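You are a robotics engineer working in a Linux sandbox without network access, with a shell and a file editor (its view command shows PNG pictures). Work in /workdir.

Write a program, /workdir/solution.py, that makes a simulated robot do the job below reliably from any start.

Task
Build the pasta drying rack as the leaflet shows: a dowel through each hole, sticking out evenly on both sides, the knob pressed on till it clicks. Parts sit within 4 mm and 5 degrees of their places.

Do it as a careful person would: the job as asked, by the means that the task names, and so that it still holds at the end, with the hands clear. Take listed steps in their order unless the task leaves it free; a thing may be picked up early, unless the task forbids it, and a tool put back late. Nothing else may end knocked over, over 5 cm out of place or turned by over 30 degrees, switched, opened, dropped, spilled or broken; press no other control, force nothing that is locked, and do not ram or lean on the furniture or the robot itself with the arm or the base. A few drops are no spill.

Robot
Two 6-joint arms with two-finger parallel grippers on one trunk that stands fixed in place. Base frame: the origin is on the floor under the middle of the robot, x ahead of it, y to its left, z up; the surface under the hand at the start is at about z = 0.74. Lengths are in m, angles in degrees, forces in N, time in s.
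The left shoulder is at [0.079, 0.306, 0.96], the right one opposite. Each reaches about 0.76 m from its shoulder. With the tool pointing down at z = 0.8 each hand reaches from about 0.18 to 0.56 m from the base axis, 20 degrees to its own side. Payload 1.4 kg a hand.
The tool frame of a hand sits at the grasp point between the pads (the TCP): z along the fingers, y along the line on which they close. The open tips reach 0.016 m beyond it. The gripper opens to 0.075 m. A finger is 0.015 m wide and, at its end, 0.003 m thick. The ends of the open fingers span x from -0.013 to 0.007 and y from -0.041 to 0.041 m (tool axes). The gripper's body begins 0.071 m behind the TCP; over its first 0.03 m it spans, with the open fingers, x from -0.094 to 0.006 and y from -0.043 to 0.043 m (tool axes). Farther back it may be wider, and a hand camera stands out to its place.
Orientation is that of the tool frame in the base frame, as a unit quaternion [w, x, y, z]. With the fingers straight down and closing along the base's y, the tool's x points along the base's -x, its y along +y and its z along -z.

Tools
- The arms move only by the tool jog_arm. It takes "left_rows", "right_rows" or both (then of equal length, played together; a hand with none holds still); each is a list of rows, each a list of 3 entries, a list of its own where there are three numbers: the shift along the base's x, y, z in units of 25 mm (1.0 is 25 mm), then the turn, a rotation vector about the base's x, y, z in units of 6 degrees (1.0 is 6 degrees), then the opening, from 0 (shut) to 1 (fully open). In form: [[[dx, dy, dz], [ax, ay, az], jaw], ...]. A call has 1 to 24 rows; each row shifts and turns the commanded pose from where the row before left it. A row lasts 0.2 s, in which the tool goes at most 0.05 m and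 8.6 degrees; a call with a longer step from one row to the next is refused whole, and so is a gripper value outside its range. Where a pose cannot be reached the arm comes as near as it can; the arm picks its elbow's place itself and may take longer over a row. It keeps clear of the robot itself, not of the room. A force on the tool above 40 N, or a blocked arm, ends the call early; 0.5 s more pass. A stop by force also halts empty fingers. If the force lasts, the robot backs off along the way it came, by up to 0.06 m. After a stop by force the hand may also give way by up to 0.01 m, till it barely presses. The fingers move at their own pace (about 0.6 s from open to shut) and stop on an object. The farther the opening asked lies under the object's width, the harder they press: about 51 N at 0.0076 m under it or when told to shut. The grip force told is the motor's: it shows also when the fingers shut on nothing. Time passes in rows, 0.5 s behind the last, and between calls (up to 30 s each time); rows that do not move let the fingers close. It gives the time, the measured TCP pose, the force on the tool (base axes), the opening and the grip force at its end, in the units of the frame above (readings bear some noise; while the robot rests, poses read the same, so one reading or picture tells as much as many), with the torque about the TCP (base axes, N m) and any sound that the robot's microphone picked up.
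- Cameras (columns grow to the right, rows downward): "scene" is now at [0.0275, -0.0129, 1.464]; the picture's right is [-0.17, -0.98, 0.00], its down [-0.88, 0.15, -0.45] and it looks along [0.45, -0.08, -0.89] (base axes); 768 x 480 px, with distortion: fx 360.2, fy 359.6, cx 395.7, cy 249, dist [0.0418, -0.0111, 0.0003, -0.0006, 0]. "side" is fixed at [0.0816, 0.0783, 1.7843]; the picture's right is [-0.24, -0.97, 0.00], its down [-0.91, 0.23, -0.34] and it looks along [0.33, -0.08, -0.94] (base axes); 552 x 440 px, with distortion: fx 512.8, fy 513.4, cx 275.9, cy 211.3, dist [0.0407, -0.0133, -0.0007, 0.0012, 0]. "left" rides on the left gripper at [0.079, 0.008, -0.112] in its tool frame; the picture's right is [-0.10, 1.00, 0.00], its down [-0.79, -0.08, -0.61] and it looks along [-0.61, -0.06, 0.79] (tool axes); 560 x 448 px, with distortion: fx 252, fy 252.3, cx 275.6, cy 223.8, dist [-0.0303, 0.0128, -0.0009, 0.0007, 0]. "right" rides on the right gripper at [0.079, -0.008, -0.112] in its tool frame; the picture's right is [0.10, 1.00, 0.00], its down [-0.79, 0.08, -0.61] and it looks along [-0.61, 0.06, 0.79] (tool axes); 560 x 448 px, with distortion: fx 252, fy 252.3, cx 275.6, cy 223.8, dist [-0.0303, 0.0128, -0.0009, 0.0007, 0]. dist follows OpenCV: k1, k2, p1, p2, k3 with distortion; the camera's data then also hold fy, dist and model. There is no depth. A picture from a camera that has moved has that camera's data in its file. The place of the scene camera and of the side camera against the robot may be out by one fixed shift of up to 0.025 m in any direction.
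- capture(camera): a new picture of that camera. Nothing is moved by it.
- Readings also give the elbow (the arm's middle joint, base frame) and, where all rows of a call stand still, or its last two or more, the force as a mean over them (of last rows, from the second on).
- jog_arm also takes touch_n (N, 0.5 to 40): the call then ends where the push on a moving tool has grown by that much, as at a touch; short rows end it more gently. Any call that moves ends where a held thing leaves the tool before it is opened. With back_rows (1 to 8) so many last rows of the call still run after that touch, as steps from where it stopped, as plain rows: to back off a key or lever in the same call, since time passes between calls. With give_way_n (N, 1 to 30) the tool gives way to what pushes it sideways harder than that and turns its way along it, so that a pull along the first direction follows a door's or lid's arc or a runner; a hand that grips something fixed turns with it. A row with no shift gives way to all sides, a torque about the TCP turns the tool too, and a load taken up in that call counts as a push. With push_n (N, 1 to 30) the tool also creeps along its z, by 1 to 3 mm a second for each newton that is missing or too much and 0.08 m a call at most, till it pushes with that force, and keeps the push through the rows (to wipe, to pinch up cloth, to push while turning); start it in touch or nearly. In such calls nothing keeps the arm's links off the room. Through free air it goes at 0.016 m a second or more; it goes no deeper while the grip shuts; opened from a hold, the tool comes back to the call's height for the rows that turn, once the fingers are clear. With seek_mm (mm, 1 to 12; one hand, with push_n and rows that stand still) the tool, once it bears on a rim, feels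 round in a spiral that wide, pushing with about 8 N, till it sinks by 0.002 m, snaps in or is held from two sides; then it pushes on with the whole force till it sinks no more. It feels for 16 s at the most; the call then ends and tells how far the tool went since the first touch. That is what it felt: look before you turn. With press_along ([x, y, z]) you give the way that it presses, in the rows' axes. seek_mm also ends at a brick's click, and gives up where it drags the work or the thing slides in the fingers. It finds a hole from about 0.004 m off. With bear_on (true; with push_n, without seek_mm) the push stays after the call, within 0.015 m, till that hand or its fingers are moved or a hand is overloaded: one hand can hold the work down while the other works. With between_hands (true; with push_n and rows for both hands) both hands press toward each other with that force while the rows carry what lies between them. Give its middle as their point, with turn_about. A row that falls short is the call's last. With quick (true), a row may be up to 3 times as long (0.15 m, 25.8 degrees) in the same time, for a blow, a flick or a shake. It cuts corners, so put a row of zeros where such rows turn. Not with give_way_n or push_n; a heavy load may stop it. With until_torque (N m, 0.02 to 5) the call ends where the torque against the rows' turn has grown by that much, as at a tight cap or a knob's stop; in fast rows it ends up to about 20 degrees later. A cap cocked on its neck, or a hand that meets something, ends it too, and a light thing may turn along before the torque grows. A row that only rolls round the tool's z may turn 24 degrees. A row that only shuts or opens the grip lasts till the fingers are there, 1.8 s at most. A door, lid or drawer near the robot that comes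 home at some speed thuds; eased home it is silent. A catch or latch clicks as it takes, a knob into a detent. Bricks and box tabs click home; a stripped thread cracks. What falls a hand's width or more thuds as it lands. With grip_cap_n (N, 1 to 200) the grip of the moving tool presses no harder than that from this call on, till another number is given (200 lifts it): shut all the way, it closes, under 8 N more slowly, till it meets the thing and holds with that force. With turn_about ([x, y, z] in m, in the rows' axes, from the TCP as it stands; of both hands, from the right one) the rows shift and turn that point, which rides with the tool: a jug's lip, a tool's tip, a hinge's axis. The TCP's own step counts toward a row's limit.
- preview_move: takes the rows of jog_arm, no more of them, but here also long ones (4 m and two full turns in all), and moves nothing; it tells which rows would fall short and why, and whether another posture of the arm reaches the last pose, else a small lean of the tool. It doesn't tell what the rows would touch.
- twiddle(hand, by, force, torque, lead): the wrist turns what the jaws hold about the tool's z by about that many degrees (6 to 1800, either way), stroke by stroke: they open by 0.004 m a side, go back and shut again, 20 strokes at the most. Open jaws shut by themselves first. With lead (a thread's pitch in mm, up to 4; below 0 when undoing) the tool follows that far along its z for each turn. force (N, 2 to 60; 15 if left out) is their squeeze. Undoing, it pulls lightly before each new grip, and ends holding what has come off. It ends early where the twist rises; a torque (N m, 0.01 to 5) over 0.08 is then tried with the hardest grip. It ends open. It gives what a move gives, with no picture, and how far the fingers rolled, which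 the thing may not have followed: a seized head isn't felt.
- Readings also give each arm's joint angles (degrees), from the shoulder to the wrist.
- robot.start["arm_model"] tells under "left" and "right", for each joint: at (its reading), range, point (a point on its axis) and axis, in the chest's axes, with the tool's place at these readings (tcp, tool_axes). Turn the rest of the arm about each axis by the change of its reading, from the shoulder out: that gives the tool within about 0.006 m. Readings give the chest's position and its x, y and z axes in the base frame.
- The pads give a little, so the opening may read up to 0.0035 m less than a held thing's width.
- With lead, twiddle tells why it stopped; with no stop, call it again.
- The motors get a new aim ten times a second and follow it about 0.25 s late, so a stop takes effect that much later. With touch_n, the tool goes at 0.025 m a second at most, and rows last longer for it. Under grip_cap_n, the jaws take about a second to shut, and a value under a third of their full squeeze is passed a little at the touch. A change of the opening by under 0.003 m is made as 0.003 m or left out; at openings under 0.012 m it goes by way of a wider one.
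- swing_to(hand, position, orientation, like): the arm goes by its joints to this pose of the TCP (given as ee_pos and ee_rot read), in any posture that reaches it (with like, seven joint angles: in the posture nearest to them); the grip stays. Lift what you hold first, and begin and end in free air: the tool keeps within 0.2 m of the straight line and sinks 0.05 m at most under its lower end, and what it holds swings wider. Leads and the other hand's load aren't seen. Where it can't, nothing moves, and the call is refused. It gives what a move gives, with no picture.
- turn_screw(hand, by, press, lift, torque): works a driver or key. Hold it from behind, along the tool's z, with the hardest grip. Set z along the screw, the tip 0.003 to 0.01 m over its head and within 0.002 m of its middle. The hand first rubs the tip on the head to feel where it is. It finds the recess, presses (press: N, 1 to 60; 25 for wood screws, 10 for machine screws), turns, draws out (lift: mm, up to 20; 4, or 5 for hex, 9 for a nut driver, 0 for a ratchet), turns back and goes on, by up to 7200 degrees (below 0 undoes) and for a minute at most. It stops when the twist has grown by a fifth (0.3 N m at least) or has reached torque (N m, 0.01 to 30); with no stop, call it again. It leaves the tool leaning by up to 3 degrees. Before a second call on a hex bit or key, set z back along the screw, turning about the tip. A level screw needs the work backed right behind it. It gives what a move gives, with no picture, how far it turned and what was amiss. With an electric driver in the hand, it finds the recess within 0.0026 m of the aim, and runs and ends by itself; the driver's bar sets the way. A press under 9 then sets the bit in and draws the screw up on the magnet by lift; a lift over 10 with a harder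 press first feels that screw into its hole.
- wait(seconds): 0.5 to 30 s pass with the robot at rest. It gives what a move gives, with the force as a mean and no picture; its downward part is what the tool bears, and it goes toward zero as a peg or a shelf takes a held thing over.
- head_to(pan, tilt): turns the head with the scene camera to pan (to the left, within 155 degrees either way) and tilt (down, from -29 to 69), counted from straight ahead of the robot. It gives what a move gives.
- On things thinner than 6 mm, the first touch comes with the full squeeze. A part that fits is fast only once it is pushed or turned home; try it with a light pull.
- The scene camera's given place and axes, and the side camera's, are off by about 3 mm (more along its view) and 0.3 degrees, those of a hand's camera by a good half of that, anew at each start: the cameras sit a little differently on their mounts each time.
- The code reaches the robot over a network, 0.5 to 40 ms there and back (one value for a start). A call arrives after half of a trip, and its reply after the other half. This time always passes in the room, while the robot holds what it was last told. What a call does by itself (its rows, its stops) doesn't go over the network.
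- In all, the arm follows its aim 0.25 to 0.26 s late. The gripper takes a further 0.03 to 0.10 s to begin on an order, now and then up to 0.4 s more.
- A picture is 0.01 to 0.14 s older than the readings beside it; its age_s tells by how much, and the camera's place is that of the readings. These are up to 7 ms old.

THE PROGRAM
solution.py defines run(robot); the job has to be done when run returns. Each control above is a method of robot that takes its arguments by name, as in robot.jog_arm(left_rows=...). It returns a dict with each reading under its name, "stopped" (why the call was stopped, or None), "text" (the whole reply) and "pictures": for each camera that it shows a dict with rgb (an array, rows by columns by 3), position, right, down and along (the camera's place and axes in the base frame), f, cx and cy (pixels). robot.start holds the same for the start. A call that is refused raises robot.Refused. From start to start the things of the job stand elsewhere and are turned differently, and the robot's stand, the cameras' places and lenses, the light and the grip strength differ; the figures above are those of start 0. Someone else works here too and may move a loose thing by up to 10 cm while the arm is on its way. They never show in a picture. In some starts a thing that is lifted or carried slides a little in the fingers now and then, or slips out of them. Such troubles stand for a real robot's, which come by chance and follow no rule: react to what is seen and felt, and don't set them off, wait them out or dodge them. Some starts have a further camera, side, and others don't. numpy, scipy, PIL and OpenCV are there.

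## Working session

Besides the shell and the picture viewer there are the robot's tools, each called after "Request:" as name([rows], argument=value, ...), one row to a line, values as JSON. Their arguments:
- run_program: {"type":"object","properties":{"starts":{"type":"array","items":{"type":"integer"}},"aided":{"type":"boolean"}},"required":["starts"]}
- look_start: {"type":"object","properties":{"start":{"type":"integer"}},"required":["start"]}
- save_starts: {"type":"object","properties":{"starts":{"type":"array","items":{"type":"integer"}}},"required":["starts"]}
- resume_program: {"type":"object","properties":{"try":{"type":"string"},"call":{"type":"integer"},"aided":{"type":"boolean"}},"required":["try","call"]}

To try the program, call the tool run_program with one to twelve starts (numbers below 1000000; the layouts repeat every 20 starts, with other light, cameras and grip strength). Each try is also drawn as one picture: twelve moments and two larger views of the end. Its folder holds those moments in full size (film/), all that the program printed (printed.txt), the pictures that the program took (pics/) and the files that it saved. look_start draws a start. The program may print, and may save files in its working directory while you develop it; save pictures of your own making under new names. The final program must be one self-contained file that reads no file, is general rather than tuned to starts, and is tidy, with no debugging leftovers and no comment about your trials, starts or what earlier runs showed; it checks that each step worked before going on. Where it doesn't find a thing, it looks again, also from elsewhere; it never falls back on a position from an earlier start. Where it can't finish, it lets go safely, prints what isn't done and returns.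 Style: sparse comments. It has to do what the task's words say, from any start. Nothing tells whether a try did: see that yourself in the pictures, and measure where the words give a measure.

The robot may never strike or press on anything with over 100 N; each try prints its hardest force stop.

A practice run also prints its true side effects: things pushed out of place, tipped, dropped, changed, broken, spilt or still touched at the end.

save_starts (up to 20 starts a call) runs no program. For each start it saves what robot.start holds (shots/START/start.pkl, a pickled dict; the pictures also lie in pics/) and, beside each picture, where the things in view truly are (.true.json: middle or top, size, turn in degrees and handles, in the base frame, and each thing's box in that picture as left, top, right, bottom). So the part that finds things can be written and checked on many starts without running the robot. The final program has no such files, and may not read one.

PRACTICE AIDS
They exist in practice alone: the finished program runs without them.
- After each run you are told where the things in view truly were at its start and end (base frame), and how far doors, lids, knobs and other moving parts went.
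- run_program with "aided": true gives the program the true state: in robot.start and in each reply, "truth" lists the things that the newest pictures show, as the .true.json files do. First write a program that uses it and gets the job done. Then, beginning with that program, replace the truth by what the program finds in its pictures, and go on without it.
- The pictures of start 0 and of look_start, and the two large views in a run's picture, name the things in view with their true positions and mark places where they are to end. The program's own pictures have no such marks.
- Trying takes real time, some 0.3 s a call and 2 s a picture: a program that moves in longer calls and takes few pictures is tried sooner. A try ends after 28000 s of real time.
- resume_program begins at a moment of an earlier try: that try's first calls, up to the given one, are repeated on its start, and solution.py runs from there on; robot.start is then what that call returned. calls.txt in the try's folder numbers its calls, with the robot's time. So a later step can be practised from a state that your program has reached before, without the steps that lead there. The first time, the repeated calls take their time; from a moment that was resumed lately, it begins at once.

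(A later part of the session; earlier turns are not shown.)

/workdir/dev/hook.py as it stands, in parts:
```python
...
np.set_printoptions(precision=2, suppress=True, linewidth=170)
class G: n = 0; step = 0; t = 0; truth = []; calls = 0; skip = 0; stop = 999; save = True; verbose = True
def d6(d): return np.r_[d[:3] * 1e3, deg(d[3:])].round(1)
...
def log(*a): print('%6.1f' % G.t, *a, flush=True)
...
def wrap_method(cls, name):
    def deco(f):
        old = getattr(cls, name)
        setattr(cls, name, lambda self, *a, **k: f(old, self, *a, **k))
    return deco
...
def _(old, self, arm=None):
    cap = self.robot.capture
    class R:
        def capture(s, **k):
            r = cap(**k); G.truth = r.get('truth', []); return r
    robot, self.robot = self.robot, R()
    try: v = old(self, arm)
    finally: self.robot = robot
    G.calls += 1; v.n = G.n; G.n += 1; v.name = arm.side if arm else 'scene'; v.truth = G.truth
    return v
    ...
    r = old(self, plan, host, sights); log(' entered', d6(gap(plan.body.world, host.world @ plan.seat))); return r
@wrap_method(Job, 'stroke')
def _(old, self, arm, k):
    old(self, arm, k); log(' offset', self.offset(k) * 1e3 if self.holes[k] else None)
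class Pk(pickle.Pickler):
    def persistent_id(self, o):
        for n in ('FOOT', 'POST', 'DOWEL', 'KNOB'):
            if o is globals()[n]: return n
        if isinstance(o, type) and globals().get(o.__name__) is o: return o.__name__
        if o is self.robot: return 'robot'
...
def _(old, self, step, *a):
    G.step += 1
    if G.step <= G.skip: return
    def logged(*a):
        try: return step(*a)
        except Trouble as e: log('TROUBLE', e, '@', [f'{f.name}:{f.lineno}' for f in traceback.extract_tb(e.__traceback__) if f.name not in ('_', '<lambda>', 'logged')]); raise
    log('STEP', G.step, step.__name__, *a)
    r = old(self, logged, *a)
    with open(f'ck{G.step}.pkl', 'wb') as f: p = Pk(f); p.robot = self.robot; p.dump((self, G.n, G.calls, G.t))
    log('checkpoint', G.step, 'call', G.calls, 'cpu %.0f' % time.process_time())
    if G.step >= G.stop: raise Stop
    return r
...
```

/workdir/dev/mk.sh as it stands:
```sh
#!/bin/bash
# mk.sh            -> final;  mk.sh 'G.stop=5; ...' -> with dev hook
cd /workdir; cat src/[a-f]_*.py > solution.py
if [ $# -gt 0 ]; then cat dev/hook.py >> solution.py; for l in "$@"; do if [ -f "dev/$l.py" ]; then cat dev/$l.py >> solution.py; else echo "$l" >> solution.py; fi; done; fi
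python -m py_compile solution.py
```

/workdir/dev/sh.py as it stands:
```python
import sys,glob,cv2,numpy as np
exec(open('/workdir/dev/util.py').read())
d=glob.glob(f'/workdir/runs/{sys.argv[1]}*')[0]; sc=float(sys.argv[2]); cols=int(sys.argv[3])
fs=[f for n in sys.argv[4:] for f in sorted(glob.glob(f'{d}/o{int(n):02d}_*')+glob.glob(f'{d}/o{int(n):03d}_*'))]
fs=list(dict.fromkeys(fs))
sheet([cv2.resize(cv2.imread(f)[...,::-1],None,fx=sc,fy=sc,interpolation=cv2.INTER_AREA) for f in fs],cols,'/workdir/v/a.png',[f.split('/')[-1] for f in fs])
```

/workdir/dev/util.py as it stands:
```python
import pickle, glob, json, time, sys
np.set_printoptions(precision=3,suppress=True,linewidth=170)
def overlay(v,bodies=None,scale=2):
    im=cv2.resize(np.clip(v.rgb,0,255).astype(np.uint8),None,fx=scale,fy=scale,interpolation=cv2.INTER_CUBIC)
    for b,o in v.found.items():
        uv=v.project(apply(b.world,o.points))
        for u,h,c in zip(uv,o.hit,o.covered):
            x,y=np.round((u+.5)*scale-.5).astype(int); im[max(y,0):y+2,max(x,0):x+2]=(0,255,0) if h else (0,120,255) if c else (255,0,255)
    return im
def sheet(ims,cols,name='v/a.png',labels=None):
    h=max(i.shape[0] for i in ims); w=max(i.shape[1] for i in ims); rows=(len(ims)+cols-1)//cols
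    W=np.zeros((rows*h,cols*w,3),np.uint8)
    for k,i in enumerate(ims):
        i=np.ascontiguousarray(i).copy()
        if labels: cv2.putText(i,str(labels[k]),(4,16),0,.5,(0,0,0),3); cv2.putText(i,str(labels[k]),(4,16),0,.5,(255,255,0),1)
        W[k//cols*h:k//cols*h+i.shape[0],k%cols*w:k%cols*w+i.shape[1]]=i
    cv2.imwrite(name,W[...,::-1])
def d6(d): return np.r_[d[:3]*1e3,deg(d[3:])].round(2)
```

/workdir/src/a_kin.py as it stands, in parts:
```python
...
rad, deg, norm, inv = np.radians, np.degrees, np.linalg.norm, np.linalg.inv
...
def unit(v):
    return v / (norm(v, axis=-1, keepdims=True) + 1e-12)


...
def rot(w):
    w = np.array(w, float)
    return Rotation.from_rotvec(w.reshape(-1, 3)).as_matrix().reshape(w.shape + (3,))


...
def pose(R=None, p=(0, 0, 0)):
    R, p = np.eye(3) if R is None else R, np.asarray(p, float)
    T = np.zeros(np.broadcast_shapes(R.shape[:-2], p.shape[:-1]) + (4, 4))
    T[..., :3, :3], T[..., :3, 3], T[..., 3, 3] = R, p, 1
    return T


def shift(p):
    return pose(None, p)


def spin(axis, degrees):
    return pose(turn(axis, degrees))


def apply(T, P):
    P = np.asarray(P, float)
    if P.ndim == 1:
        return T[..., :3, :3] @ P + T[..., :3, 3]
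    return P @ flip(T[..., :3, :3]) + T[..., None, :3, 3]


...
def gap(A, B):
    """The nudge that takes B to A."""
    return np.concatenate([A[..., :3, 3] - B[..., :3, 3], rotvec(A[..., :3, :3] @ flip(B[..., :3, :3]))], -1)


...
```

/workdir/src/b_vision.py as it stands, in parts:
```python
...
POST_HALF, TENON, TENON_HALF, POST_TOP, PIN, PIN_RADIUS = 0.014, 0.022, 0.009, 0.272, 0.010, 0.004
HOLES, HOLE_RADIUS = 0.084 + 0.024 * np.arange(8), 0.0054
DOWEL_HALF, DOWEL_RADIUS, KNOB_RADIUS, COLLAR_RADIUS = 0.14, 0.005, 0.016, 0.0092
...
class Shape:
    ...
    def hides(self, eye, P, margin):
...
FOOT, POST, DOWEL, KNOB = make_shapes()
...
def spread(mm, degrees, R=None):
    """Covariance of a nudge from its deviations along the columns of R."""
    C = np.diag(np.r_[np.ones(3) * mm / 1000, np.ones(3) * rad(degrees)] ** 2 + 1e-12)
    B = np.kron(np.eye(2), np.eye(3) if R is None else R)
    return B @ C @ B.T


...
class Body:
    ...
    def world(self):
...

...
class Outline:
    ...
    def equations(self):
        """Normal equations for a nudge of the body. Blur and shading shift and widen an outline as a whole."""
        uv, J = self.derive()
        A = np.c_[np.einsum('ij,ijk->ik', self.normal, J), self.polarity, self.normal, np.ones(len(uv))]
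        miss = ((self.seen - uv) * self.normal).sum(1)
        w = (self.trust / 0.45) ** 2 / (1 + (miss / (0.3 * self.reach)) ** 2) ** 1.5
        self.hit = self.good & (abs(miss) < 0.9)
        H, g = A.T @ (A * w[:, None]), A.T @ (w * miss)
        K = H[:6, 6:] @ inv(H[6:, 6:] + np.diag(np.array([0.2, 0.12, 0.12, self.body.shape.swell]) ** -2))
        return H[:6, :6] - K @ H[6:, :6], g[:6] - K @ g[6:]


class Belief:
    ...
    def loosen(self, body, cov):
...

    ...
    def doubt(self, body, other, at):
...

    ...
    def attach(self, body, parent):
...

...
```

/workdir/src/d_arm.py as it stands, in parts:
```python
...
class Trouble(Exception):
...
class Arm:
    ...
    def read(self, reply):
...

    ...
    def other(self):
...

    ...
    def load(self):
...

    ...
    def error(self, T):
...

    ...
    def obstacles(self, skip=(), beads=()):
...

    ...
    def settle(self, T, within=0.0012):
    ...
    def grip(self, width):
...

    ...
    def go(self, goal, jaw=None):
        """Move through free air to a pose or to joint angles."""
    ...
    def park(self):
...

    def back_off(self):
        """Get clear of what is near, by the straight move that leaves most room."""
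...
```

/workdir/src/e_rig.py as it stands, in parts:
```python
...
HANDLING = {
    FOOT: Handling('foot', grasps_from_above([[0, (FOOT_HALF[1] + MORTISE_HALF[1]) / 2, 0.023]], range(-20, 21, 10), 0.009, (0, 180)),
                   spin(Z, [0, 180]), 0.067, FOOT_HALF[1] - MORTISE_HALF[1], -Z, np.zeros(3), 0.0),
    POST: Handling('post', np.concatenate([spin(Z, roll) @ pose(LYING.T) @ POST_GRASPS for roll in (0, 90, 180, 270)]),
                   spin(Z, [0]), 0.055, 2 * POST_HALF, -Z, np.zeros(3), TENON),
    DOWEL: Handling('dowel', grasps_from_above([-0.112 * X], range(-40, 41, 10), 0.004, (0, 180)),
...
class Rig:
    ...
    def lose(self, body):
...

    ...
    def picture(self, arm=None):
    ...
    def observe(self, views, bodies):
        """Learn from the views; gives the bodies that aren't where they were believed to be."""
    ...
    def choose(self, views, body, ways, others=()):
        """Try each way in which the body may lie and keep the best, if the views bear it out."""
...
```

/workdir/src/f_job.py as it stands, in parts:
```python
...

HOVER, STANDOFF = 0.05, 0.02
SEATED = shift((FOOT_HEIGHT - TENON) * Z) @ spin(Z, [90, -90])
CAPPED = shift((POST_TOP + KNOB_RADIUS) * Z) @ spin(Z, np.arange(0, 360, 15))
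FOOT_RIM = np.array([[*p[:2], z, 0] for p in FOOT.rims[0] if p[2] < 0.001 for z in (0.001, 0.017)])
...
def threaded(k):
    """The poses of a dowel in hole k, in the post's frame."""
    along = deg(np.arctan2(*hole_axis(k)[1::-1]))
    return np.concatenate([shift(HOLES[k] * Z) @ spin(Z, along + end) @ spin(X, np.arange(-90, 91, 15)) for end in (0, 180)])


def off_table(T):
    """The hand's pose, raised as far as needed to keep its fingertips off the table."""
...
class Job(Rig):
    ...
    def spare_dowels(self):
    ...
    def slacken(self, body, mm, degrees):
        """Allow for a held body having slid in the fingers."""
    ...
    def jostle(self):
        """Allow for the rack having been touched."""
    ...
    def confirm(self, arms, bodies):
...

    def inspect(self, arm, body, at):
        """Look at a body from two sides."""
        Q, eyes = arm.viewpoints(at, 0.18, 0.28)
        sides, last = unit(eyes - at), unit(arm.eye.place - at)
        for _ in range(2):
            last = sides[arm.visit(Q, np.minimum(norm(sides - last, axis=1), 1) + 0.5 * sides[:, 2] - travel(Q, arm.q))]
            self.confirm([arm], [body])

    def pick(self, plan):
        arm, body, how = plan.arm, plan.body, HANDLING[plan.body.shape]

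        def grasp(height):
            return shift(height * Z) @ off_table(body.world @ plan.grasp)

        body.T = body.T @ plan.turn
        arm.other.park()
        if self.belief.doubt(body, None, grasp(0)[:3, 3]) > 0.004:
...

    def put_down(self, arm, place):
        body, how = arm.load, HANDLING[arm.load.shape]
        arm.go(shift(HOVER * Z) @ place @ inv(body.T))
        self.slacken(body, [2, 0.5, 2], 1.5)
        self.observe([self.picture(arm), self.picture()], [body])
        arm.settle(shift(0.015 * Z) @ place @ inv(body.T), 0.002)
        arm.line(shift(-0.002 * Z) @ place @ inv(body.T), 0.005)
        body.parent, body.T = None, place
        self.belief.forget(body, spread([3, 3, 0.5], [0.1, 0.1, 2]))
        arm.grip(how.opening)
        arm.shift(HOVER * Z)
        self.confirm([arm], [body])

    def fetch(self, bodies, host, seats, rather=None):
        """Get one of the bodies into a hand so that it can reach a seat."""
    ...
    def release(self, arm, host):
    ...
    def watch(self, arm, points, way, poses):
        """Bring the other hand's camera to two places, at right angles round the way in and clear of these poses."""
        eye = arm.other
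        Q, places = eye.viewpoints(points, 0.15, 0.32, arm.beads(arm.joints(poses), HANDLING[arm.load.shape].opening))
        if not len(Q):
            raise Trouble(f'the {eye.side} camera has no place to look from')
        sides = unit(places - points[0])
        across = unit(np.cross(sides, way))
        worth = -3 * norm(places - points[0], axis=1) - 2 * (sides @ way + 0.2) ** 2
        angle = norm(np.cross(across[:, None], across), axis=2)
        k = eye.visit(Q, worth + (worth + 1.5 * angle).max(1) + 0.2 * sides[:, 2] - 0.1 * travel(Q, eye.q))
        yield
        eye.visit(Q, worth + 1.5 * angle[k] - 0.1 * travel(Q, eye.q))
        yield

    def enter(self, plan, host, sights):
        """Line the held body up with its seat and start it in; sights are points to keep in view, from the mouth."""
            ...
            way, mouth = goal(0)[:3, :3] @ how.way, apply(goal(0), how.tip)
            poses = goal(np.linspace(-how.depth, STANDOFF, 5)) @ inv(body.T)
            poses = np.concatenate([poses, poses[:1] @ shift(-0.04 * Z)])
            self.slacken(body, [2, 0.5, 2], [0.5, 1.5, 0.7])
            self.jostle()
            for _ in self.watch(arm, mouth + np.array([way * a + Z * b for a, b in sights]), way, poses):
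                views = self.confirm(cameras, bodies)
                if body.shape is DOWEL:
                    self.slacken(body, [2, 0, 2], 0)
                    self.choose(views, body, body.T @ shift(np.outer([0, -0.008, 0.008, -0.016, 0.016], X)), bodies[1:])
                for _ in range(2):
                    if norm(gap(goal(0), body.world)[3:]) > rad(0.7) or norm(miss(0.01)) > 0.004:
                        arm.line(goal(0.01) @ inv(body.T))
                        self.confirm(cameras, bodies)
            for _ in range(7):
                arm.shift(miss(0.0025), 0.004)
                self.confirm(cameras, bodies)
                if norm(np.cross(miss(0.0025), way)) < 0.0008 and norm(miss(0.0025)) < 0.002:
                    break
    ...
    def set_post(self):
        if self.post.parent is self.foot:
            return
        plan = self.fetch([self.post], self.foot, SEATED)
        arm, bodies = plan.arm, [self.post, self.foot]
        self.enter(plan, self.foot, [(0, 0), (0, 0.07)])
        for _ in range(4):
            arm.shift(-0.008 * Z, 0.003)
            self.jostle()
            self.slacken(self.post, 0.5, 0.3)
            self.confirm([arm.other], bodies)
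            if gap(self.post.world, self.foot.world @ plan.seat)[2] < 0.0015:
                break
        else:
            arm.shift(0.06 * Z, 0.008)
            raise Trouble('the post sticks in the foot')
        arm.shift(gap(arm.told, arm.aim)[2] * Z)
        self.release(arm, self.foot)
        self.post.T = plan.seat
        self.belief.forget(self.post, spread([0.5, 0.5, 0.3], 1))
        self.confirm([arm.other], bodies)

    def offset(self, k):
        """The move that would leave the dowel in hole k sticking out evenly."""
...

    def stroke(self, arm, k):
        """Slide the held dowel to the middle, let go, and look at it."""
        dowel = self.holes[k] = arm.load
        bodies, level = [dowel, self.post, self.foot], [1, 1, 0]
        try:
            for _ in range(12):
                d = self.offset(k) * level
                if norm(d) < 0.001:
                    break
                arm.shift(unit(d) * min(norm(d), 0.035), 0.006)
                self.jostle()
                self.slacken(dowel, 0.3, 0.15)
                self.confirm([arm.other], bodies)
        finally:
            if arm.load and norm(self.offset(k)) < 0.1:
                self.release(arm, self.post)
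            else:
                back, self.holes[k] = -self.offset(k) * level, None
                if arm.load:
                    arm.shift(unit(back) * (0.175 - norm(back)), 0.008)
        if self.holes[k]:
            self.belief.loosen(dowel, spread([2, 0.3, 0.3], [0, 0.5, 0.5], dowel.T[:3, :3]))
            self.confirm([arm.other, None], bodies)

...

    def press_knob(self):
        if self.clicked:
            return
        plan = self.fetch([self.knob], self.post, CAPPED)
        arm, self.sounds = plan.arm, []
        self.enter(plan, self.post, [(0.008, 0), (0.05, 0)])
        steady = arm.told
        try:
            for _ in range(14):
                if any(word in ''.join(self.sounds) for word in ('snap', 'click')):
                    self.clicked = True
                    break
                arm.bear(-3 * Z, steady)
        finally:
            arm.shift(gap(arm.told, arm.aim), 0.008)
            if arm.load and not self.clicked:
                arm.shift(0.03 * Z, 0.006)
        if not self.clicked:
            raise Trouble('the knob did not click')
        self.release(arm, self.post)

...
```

View /workdir/v/a.png

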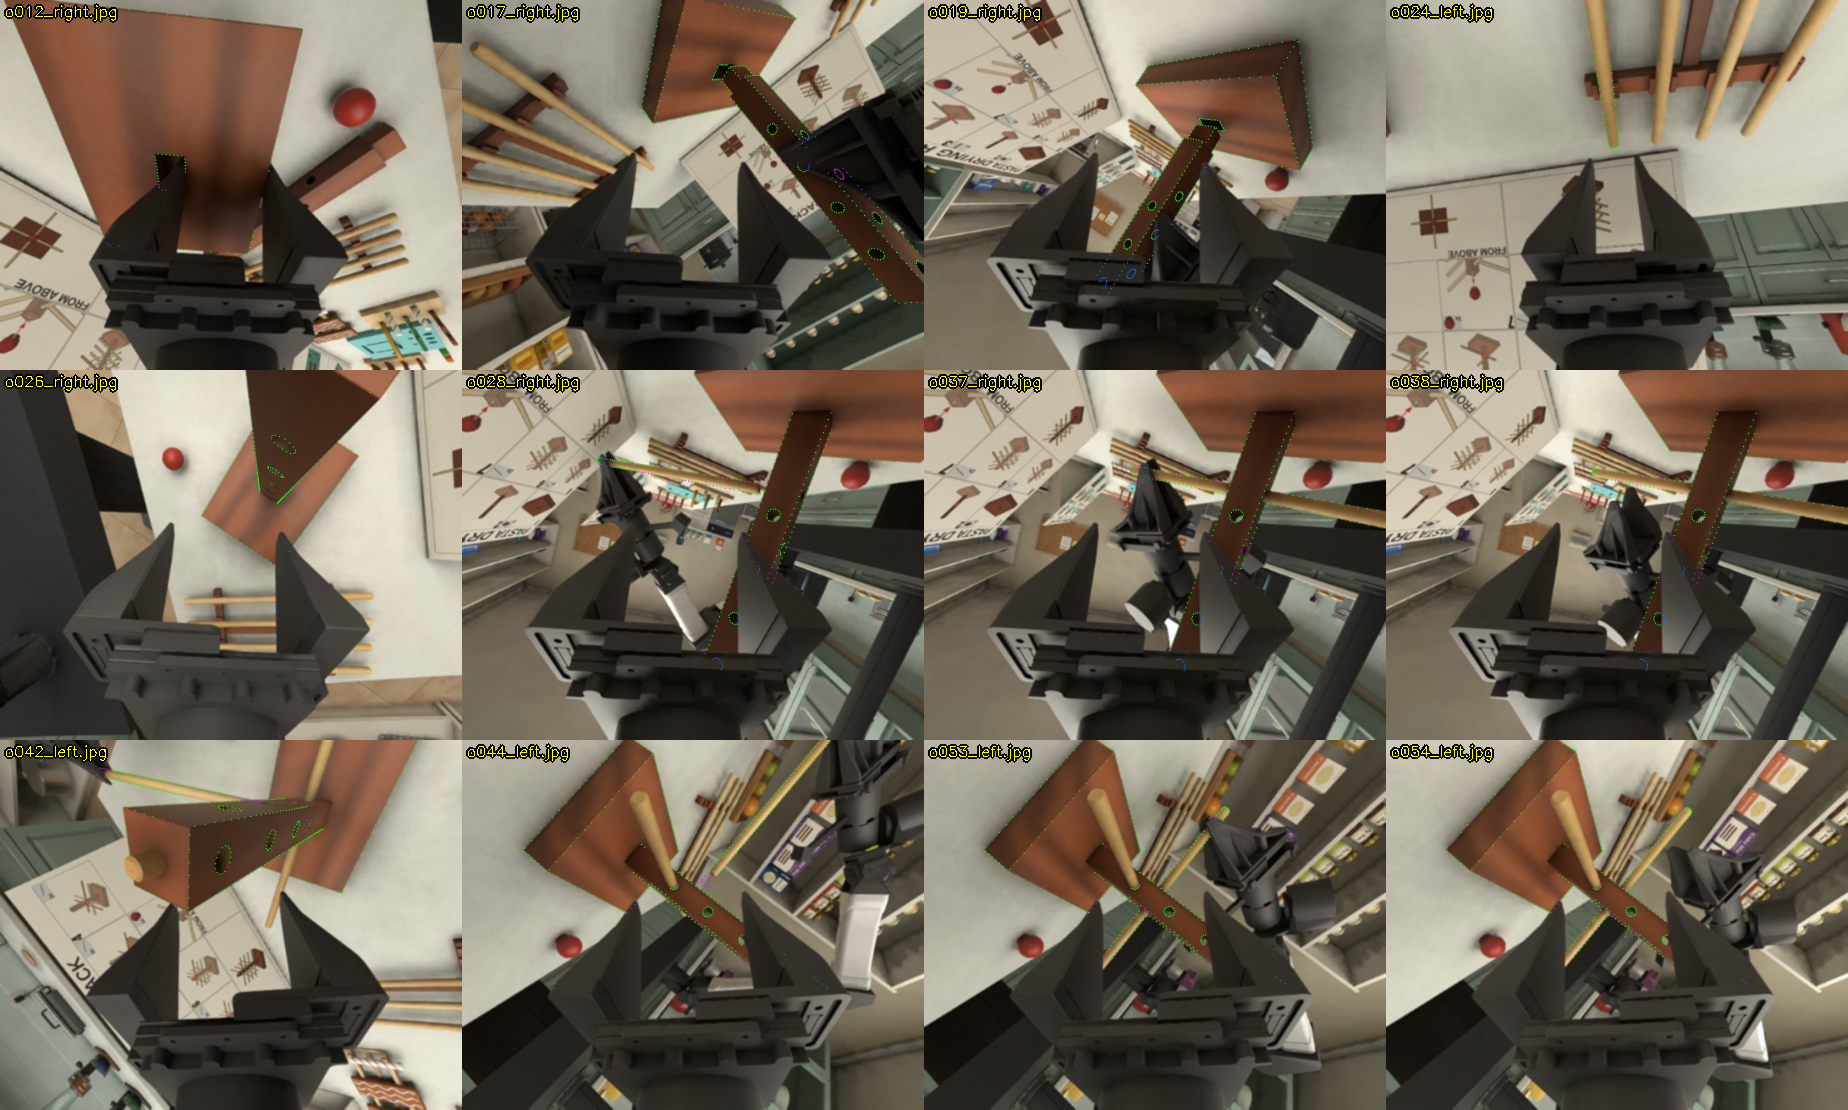

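```bash
cd /workdir; python - <<'E'
p='src/b_vision.py'; s=open(p).read()
s=s.replace('''        self.hit = self.good & (abs(miss) < 0.9)
        H, g = A.T @ (A * w[:, None]), A.T @ (w * miss)
        K = H[:6, 6:] @ inv(H[6:, 6:] + np.diag(np.array([0.2, 0.12, 0.12, self.body.shape.swell]) ** -2))
        return H[:6, :6] - K @ H[6:, :6], g[:6] - K @ g[6:]
''','''        H, g = A.T @ (A * w[:, None]), A.T @ (w * miss)
        K = inv(H[6:, 6:] + np.diag(np.array([0.2, 0.12, 0.12, self.body.shape.swell]) ** -2))
        self.hit = self.good & (abs(miss - A[:, 6:] @ K @ g[6:]) < 0.9)
        return H[:6, :6] - H[:6, 6:] @ K @ H[6:, :6], g[:6] - H[:6, 6:] @ K @ g[6:]
''')
open(p,'w').write(s)

p='src/f_job.py'; s=open(p).read()
s=s.replace("HOVER, STANDOFF = 0.05, 0.02\n","HOVER, STANDOFF = 0.05, 0.02\nDIP = 1.6  # degrees; the loose post leans away from a push and would lock on a level dowel\n")
s=s.replace('''    return np.concatenate([shift(HOLES[k] * Z) @ spin(Z, along + end) @ spin(X, np.arange(-90, 91, 15)) for end in (0, 180)])''',
'''    return np.concatenate([shift(HOLES[k] * Z) @ spin(Z, along + end) @ spin(Y, DIP) @ spin(X, np.arange(-90, 91, 15))
                           for end in (0, 180)])''')
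a=s.index('    def pick(self'); b=s.index('    def put_down')
s=s[:a]+'''    def grasp(self, arm, body, where, away):
        """Close the hand on a body, coming in against this direction; where() gives the hand's pose."""
        how = HANDLING[body.shape]
        arm.other.park()
        if self.belief.doubt(body, None, where()[:3, 3]) > 0.004:
            self.inspect(arm, body, body.place)
        arm.go(shift(HOVER * away) @ where(), how.opening)
        if body.parent is None:
            self.belief.loosen(body, spread([3, 3, 0.1], [0.05, 0.05, 1]))
        self.confirm([arm], [body])
        arm.settle(shift(0.6 * HOVER * away) @ where(), 0.002)
        self.confirm([arm], [body])
        try:
            arm.settle(where())
            arm.grip(0)
            if not -0.005 < arm.width - how.width < 0.003:
                raise Trouble(f'the {arm.side} hand missed the {how.name}')
        except Trouble:
            arm.grip(how.opening)
            arm.shift(HOVER * away)
            if body.parent is None:
                self.lose(body)
            raise
        self.homes.setdefault(body, body.T)
        self.untouched.discard(body)
        self.belief.attach(body, arm.hand)
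        self.slacken(body, 1, 0.7)

    def pick(self, plan):
        plan.body.T = plan.body.T @ plan.turn
        self.homes.pop(plan.body, None)
        self.grasp(plan.arm, plan.body, lambda: off_table(plan.body.world @ plan.grasp), Z)
        plan.arm.shift(0.02 * Z, 0.01, 0)
        plan.arm.back_off()

'''+s[b:]
s=s.replace('''        if not len(Q):
            raise Trouble(f'the {eye.side} camera has no place to look from')
''','''        for body in self.things:
            if body is not arm.load:
                back = inv(body.world)
                clear = ~body.shape.hides(apply(back, points[0]), apply(back, places), 0.004 * (body.shape is DOWEL))
                Q, places = Q[clear], places[clear]
        if not len(Q):
            raise Trouble(f'the {eye.side} camera has no place to look from')
''')
s=s.replace('''                    self.slacken(body, [2, 0, 2], 0)
                    self.choose(views, body, body.T @ shift(np.outer([0, -0.008, 0.008, -0.016, 0.016], X)), bodies[1:])
''','''                    self.seek_ends(views, body)
''')
s=s.replace('''    def inspect(self''','''    def seek_ends(self, views, dowel):
        """A dowel's long edges fit however far it has slid along itself."""
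        self.belief.loosen(dowel, spread([3, 0, 0], 0, dowel.T[:3, :3]))
        self.choose(views, dowel, dowel.T @ shift(np.outer([0, -0.01, 0.01, -0.02, 0.02], X)), [self.post, self.foot])

    def inspect(self''')
s=s.replace("self.enter(plan, self.foot, [(0, 0), (0, 0.07)])","self.enter(plan, self.foot, [(-0.003, 0), (0, 0.07)])")
s=s.replace("[(0.008, 0), (0.05, 0)]","[(0.007, 0), (0.05, 0)]")
a=s.index('    def stroke(self'); b=s.index('    def press_knob')
s=s[:a]+'''    def course(self, k, ahead, dip):
        """The pose of the dowel in hole k, this much further along a dipping line through the upright post."""
        T, centre = self.holes[k].world, apply(self.foot.world, self.post.T[:3, 3] + HOLES[k] * Z)
        way = unit(unit(self.offset(k) * [1, 1, 0]) - rad(dip) * Z)
        R = rot(np.cross(T[:3, 0], way) * np.sign(T[:3, 0] @ way)) @ T[:3, :3]
        return pose(R, centre + way * ((T[:3, 3] - centre) @ way + ahead))

    def slide(self, arm, k):
        """Move the held dowel to the middle, watching whether it runs through the post or takes the rack along."""
        dowel, dip, last = self.holes[k], DIP, 0 * X
        bodies = [dowel, self.post, self.foot]
        for _ in range(16):
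            before = self.offset(k)
            if norm(before) < (0.001 if before @ last > 0 else 0.0017):
                return
            way, step = unit(before * [1, 1, 0]), min(norm(before), 0.025)
            if way @ last <= 0:
                arm.shift(arm.error(self.course(k, 0, dip) @ inv(dowel.T)), 0.004, 0)
            arm.shift(arm.error(self.course(k, step, dip) @ inv(dowel.T))[:3], 0.005)
            self.jostle()
            self.belief.loosen(self.foot, spread([200 * step, 0, 0], 0, np.c_[way, np.cross(Z, way), Z]))
            self.slacken(dowel, 0.3, 0.15)
            astray = self.observe([self.picture(arm.other)], bodies)
            lag, last = step if astray else step - (before - self.offset(k)) @ way, way
            if lag > 0.011:
                arm.shift(-lag * way, 0.005)
                self.jostle()
                self.confirm([arm.other], bodies)
                dip, last = min(dip + 1, 4), 0 * X
        raise Trouble(f'dowel {k + 1} sticks in its hole')

    def regrip(self, k):
        """Take hold of the dowel in hole k near its longer end, with the other hand's camera watching."""
        dowel, how, d = self.holes[k], HANDLING[DOWEL], self.offset(k)
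        if dowel.world[:3, 0] @ d < 0:
            dowel.T = dowel.T @ spin(Z, 180)
        grasps = (spin(X, np.arange(0, 360, 15))[:, None] @ how.grasps).reshape(-1, 4, 4)
        T = shift(np.outer([0, 0.5, 1], d)) @ (dowel.world @ grasps)[:, None]
        T = np.concatenate([T, T[:, ::2] @ shift(-HOVER * Z)], 1)
        comfort = np.array([arm.comfort(T, arm.obstacles([dowel]), how.opening) for arm in self.arms])
        a, g = np.unravel_index((comfort + 3 * T[:, 0, 2, 2] ** 2).argmax(), comfort.shape)
        if comfort[a, g] < 0:
            raise Trouble(f'dowel {k + 1} cannot be reached')
        self.grasp(self.arms[a], dowel, lambda: dowel.world @ grasps[g], -T[g, 0, :3, 2])
        return self.arms[a], T[g]

    def thread(self, k):
        sights = [(-0.003, 0), (-0.06, 0), (-0.003, -0.03)]
        for _ in range(3):
            if self.holes[k] is None:
                plan = self.fetch(self.spare_dowels(), self.post, threaded(k), self.first.other if k % 2 else self.first)
                self.enter(plan, self.post, sights)
                arm, poses, self.holes[k] = plan.arm, None, plan.body
            elif norm(self.offset(k)) < 0.0022:
                return
            else:
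                arm, poses = self.regrip(k)
            dowel, way = self.holes[k], unit(self.offset(k))
            try:
                if poses is not None:
                    mouth = apply(self.post.world, HOLES[k] * Z) - POST_HALF * way
                    next(self.watch(arm, mouth + [way * a + Z * b for a, b in sights[::2]], way, poses))
                    self.confirm([arm.other], [dowel, self.post, self.foot])
                self.slide(arm, k)
            finally:
                if arm.load and norm(self.offset(k)) < DOWEL_HALF - POST_HALF:
                    self.release(arm, self.post)
                elif arm.load:
                    self.holes[k] = None
                    arm.shift(-0.04 * way, 0.006)
            self.belief.loosen(dowel, spread([1, 0.3, 0.3], [0, 0.8, 0.8], dowel.T[:3, :3]))
            self.seek_ends(self.confirm([arm.other, None], [dowel, self.post, self.foot]), dowel)
        if norm(self.offset(k)) > 0.0022:
            raise Trouble(f'dowel {k + 1} is not in the middle')

'''+s[b:]
open(p,'w').write(s)
p='dev/hook.py'; s=open(p).read()
s=s.replace('''@wrap_method(Job, 'stroke')
def _(old, self, arm, k):
    old(self, arm, k); log(' offset', self.offset(k) * 1e3 if self.holes[k] else None)''','''@wrap_method(Job, 'course')
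def _(old, self, k, ahead, dip):
    w = unit(self.offset(k)); x = self.holes[k].world[:3, 0]
    if ahead: G.slide.append('%.0f(%.1f/%.1f)' % (1e3 * norm(self.offset(k)), -deg(x[2] * np.sign(x @ w)), deg(self.post.world[:3, 2] @ unit(w * [1, 1, 0]))))
    elif dip != DIP: G.slide.append('JAM')
    return old(self, k, ahead, dip)
@wrap_method(Job, 'slide')
def _(old, self, arm, k):
    G.slide = []; f = self.foot.world
    try: old(self, arm, k)
    finally: log(' slide', *G.slide, '-> %.1f' % (1e3 * norm(self.offset(k))), 'foot', d6(gap(self.foot.world, f))[[0, 1, 5]])
@wrap_method(Job, 'regrip')
def _(old, self, k):
    log(' REGRIP', self.offset(k) * 1e3); return old(self, k)
@wrap_method(Job, 'seek_ends')
def _(old, self, views, dowel):
    p = dowel.place; old(self, views, dowel); d = (dowel.place - p) @ dowel.world[:3, 0] * 1e3
    if abs(d) > 2 or dowel.parent is self.post: log(' ends %.1f' % d, 'doubt %.1f' % (1e3 * self.belief.doubt(dowel, self.post, dowel.place)), 'offset %.1f' % (1e3 * norm(self.offset(self.holes.index(dowel)))) if dowel in self.holes else '')''')
open(p,'w').write(s)
E
dev/mk.sh 'G.skip=10; G.run="026"; G.verbose=False'
```

```text
(no output)
```

Request:
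resume_program(try="026_start0", call=164, aided=true)

```text
start 0: the program ran to its end; ended at 782 s after 383 calls; force stops 0; side effects: none; picture: runs/028_start0/film.png
truly, at the start (base frame, m): rack foot middle [0.379, -0.183, 0.755], turned -179.0 degrees; rack post middle [0.394, -0.006, 0.754], turned -82.0 degrees; long dowel middle [0.431, 0.195, 0.757], turned -5.0 degrees; long dowel middle [0.427, 0.155, 0.757], turned -5.0 degrees; long dowel middle [0.377, -0.31, 0.757], turned -7.0 degrees; long dowel middle [0.372, -0.35, 0.757], turned -7.0 degrees; long dowel middle [0.424, 0.115, 0.757], turned -5.0 degrees; long dowel middle [0.421, 0.077, 0.757], turned -5.0 degrees; long dowel middle [0.367, -0.39, 0.757], turned -7.0 degrees; long dowel middle [0.362, -0.428, 0.757], turned -7.0 degrees; red knob middle [0.277, -0.078, 0.756], turned -175.0 degrees; short peppermint stick middle [0.32, 0.412, 0.769], turned -90.0 degrees; gingerbread man middle [0.295, 0.468, 0.778], turned -90.0 degrees; short peppermint stick middle [0.37, 0.412, 0.769], turned -90.0 degrees; fir tree cookie middle [0.345, 0.468, 0.779], turned -90.0 degrees; surfboard cookie middle [0.395, 0.468, 0.783], turned -90.0 degrees
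truly, at the end (base frame, m): rack foot middle [0.409, -0.153, 0.755], turned -135.0 degrees; rack post middle [0.409, -0.153, 0.889], turned -135.0 degrees; long dowel middle [0.406, -0.157, 0.976], turned 46.0 degrees; long dowel middle [0.407, -0.155, 0.928], turned 43.0 degrees; long dowel middle [0.408, -0.152, 0.856], turned -47.0 degrees; long dowel middle [0.405, -0.15, 0.904], turned -47.0 degrees; long dowel middle [0.409, -0.153, 0.88], turned 43.0 degrees; long dowel middle [0.408, -0.154, 0.832], turned 43.0 degrees; long dowel middle [0.408, -0.153, 0.952], turned -46.0 degrees; long dowel middle [0.408, -0.153, 1.0], turned -44.0 degrees; red knob middle [0.409, -0.153, 1.036], turned 170.0 degrees; gingerbread man middle [0.295, 0.468, 0.778], turned -90.0 degrees; fir tree cookie middle [0.345, 0.468, 0.779], turned -90.0 degrees; short peppermint stick middle [0.32, 0.412, 0.769], turned -90.0 degrees; cookie rack middle [0.345, 0.45, 0.747], turned -90.0 degrees; surfboard cookie middle [0.395, 0.468, 0.783], turned -90.0 degrees
38(1.4/0.4) 16(1.5/1.3) 2(1.7/2.0) -> 0.4 foot [ 0.4  0.8 -0.3]
 414.7  ends 0.0 doubt 0.4 offset 0.4
 414.7 checkpoint 12 call 258 cpu 10
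 414.7 STEP 13 thread 4
 414.7  pick d6 left grasp 15 comfort 21 [433.22 157.95 756.9 ]
 433.6  held width 0.0089
 433.6  enter d6 left comfort 21 way [-0.71 -0.7  -0.03]
 442.0  ends -3.8 doubt 2.8 
 466.5  entered [97.4 95.6  3.7 -0.1  0.2 -0.4]
 481.9  slide 136(1.4/0.1) 114(1.7/0.7) 89(1.7/0.7) 64(1.5/0.4) 40(1.9/0.8) 15(1.8/0.8) 1(2.1/1.3) -> 0.9 foot [ 0.1 -0.6  0.4]
 484.9  ends 0.1 doubt 0.8 offset 2.0
 484.9 checkpoint 13 call 319 cpu 15
 484.9 STEP 14 thread 5
 484.9  pick d5 right grasp 15 comfort 23 [ 376.01 -388.48  756.47]
 506.3  held width 0.0089
 506.3  enter d5 right comfort 23 way [-0.71  0.71 -0.03]
 552.1  entered [ 96.1 -94.3   1.6   0.8   0.8   0.1]
 566.5  slide 135(1.5/0.2) 110(1.6/0.2) 86(1.7/0.3) 61(1.8/0.3) 37(1.7/0.3) 14(1.9/0.9) 3(1.7/2.0) -> 0.6 foot [ 0.1  0.3 -0.1]
 570.0  ends 0.1 doubt 0.3 offset 1.4
 570.0 checkpoint 14 call 386 cpu 22
 570.0 STEP 15 thread 6
 570.0  pick d2 left grasp 14 comfort 23 [436.36 198.87 756.69]
 586.8  held width 0.0088
 586.8  enter d2 left comfort 23 way [-0.71 -0.7  -0.03]
 599.1  ends -9.4 doubt 1.6 
 602.3   see 150r d2 83/91 f 15/15 | moved [-0.1  0.2 -0.1  0.  -0.  -0. ] ASTRAY p
 603.7   see 151r d2 82/92 f 16/16 | moved [ 0.1 -0.1  0.1  0.  -0.   0. ] ASTRAY p
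 612.0  entered [96.5 95.7  4.4 -0.  -0.1 -0.1]
 635.3  slide 135(1.5/0.0) 111(1.6/0.2) 85(1.5/0.0) 62(1.7/0.3) 34(1.4/0.1) 6(1.1/0.1) 5(1.1/1.8) 6(1.7/-0.2) 4(2.1/0.5) 6(2.4/1.3) 3(2.9/1.5) 2(3.1/1.5) -> 0.3 foot [2.4 1.6 0. ]
 638.4  ends 0.5 doubt 0.8 offset 1.6
 638.4 checkpoint 15 call 444 cpu 28
 638.4 STEP 16 thread 7
 638.4  pick d4 right grasp 15 comfort 23 [ 371.3  -428.01  757.51]
 657.5  held width 0.0088
 657.5  enter d4 right comfort 23 way [-0.72  0.7  -0.02]
 683.1  entered [ 98.2 -95.5   2.5   0.7   0.6  -0.3]
 697.2  slide 137(1.3/0.3) 113(2.0/0.3) 86(1.9/0.5) 61(1.7/0.3) 38(1.7/0.2) 13(1.8/0.5) 8(1.8/1.7) -> 1.0 foot [ 0.4  0.5 -1.2]
 700.2  ends -0.2 doubt 0.4 offset 1.7
 700.2 checkpoint 16 call 490 cpu 31
 700.2 STEP 17 press_knob
 700.2  pick k right grasp 7 comfort 6 [284.08 -75.66 757.23]
 723.8  held width 0.0301
 723.8  enter k right comfort 18 way [ 0.  0. -1.]
 754.5  entered [ 1.1 -0.5  1.9 -0.1 -0.6  0.2]
 765.9    !! None ['heard: snap']
 771.3 checkpoint 17 call 543 cpu 35
 771.3 STEP 18 survey
 782.1   find 204 missing []
 782.1 checkpoint 18 call 547 cpu 35
```

```bash
cd /workdir; head -16 runs/028_start0/printed.txt; python dev/sh.py 028 0.55 4 143 146 150 156 159 161 163 186 190 199 201 204
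```

```text
 291.9 STEP 11 thread 2
 291.9  pick d7 left grasp 15 comfort 21 [429.88 117.38 757.33]
 308.5  held width 0.0089
 308.5  enter d7 left comfort 21 way [-0.71 -0.71 -0.03]
 334.9  entered [97.2 96.6  1.9 -0.1  0.1 -0.3]
 350.3  slide 137(1.8/0.1) 112(2.0/0.2) 86(1.9/0.1) 65(2.3/1.7) 40(2.4/1.8) 11(2.5/0.4) 5(2.8/1.7) -> 0.6 foot [ 0.5 -0.1 -0. ]
 353.4  ends -0.1 doubt 0.5 offset 1.6
 353.4 checkpoint 11 call 215 cpu 5
 353.4 STEP 12 thread 3
 353.4  pick d1 right grasp 14 comfort 23 [ 380.32 -349.33  756.77]
 373.1  held width 0.0088
 373.1  enter d1 right comfort 23 way [-0.71  0.7  -0.03]
 396.6  entered [100.  -97.8   4.9   1.5   1.2   0.5]
 411.2  slide 140(1.7/2.0) 114(1.7/1.0) 89(1.6/0.5) 64(1.6/0.3) 38(1.4/0.4) 16(1.5/1.3) 2(1.7/2.0) -> 0.4 foot [ 0.4  0.8 -0.3]
 414.7  ends 0.0 doubt 0.4 offset 0.4
 414.7 checkpoint 12 call 258 cpu 10
```

View /workdir/v/a.png

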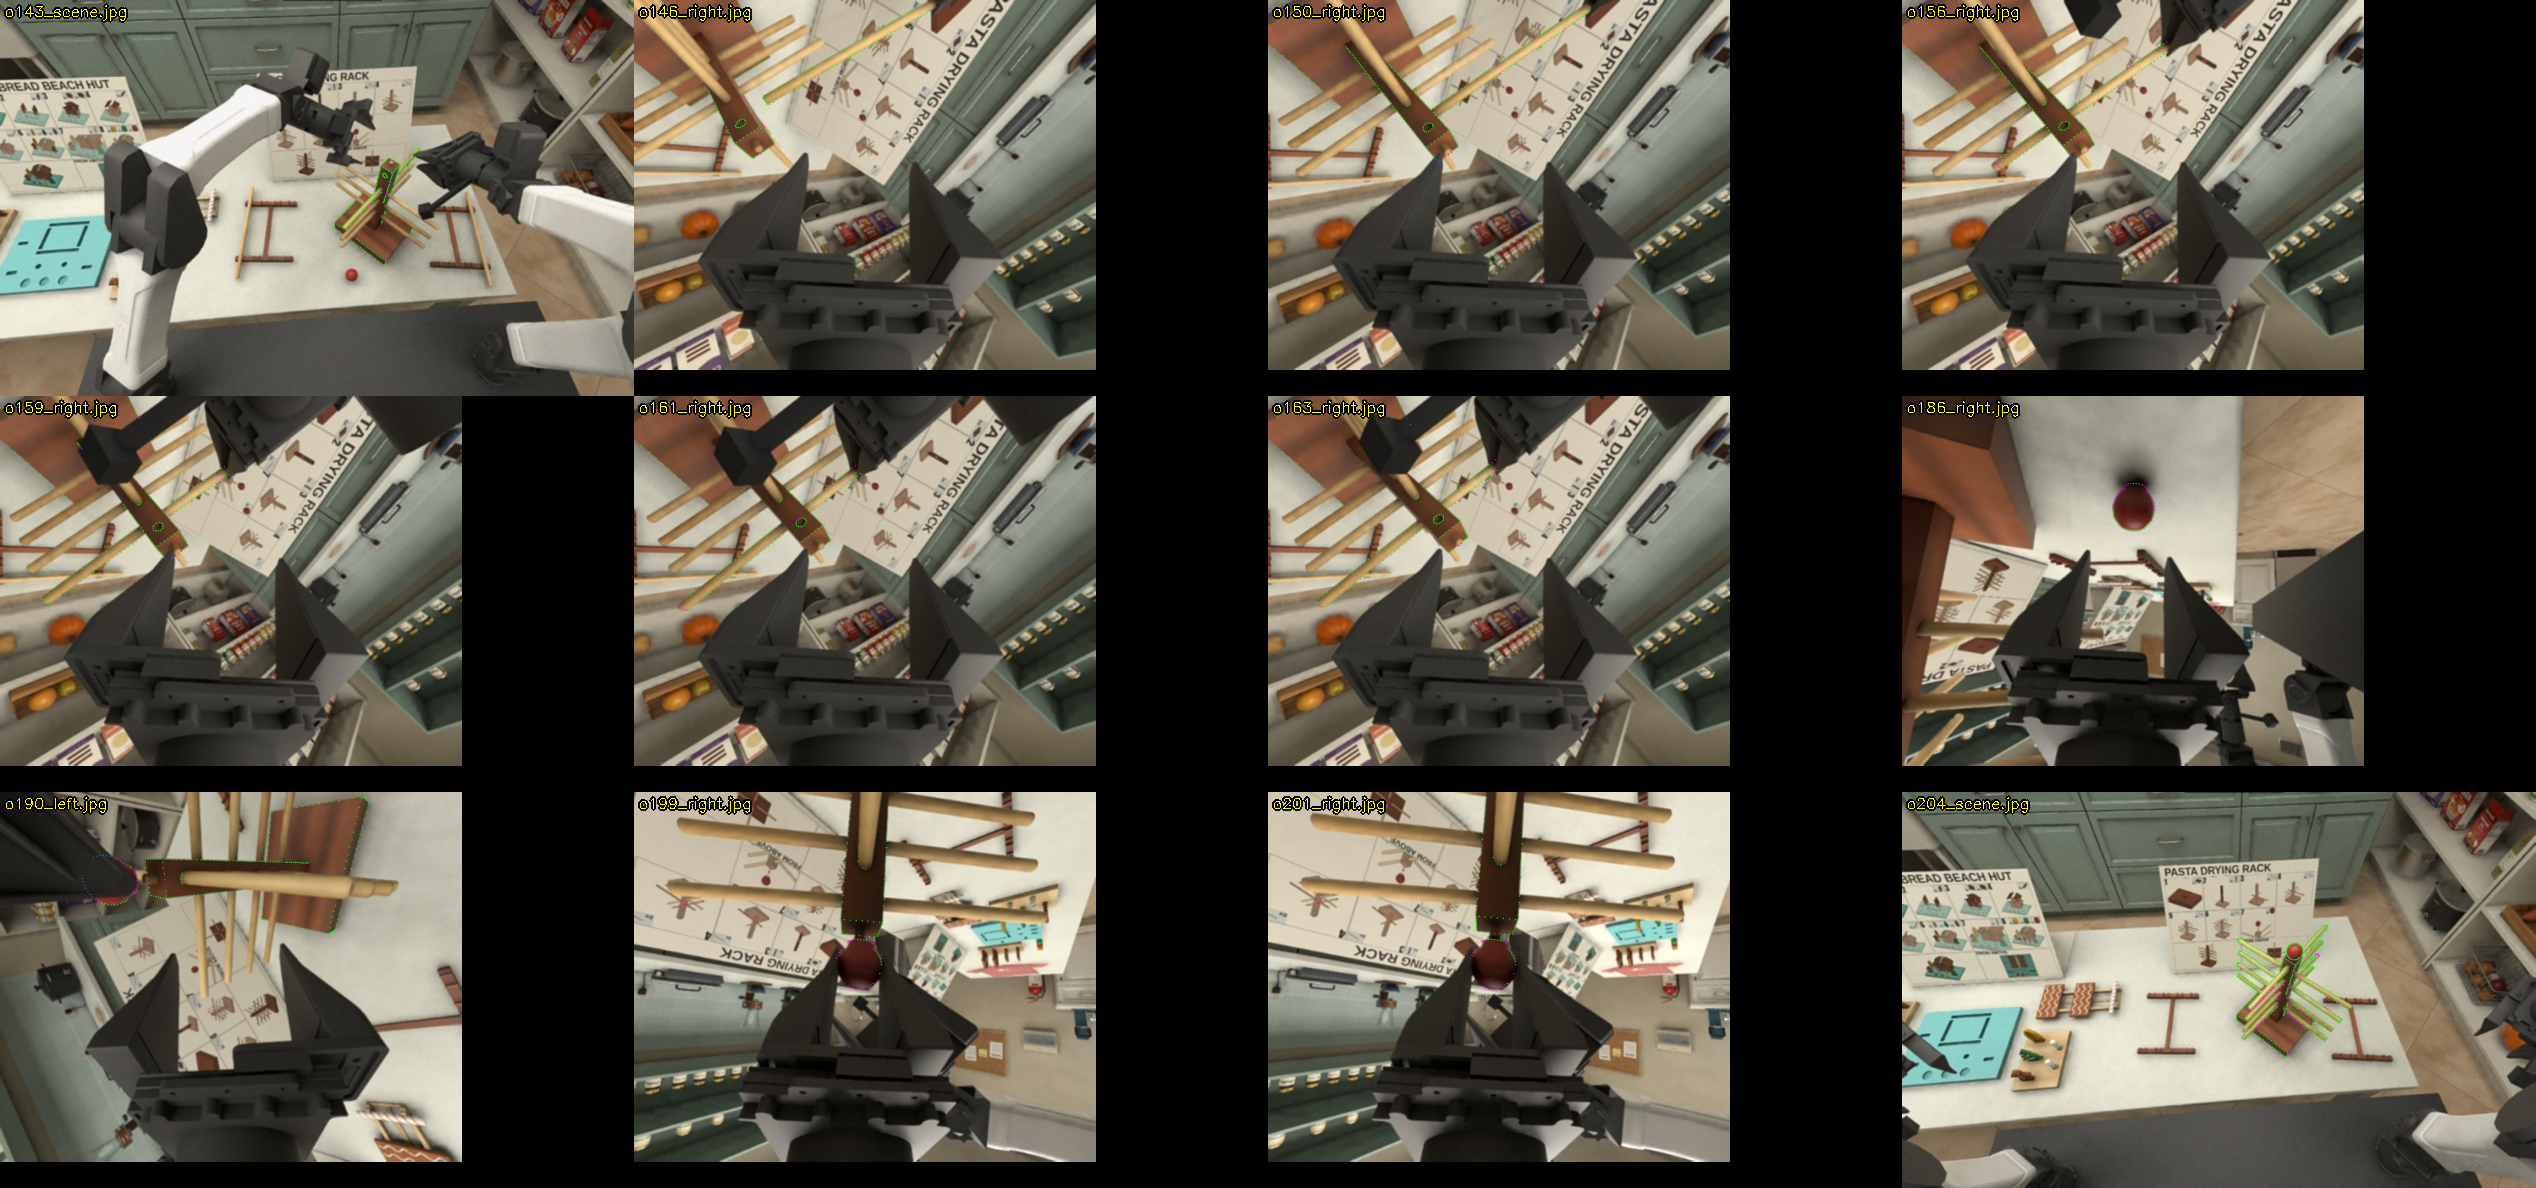

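```bash
cd /workdir; python - <<'E'
p='dev/hook.py'; s=open(p).read()
s=s.replace('''class Pk(pickle''','''def true_state(truth):
    post = [o for o in truth if o['name'] == 'rack post']
    if not post: return ''
    c = np.array(post[0]['centre']); out = []
    for o in sorted((o for o in truth if o['name'] == 'long dowel' and o['centre'][2] > .8), key=lambda o: o['centre'][2]):
        d = np.array(o['centre']) - c; a = rad(o['yaw']); w = np.array([np.cos(a), np.sin(a), 0]); w *= np.sign(w[0])
        out.append('%d:%.1f' % (round((o['centre'][2] - .832) / .024), 1e3 * d @ w))
    return 'TRUE post %s ' % (c * 1e3) + ' '.join(out)
class Pk(pickle''')
s=s.replace('''    r = old(self, logged, *a)
''','''    r = old(self, logged, *a)
    if G.aided and G.step > 8: G.calls += 1; log('  ', true_state(self.robot.capture(camera='scene').get('truth', [])), '| est', *['%.1f' % (-1e3 * norm(self.offset(k)) * np.sign(self.offset(k)[0])) for k in range(8) if self.holes[k]])
''')
s=s.replace("class G: n = 0;","class G: aided = True; trace = False; n = 0;")
s=s.replace('''    G.calls += 1; v.n''','''    if G.trace: log('     ', G.n, true_state(G.truth))
    G.calls += 1; v.n''')
open(p,'w').write(s)
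E
dev/mk.sh 'G.skip=11; G.run="028"; G.verbose=False; G.trace=True; G.stop=15'; python - <<'E'
import pickle
print(pickle.load(open('/workdir/runs/025_start0/data.pkl','rb'))[2]['truth'][:2])
E
```

```text
[{'name': 'rack foot', 'centre': [0.379, -0.183, 0.755], 'size': [0.17, 0.13, 0.03], 'yaw': -179.0, 'tilt': 0, 'foot_top_z': [0.74, 0.77]}, {'name': 'rack post', 'centre': [0.394, -0.006, 0.754], 'size': [0.028, 0.028, 0.282], 'yaw': -82.0, 'tilt': 90, 'foot_top_z': [0.74, 0.768]}]
```

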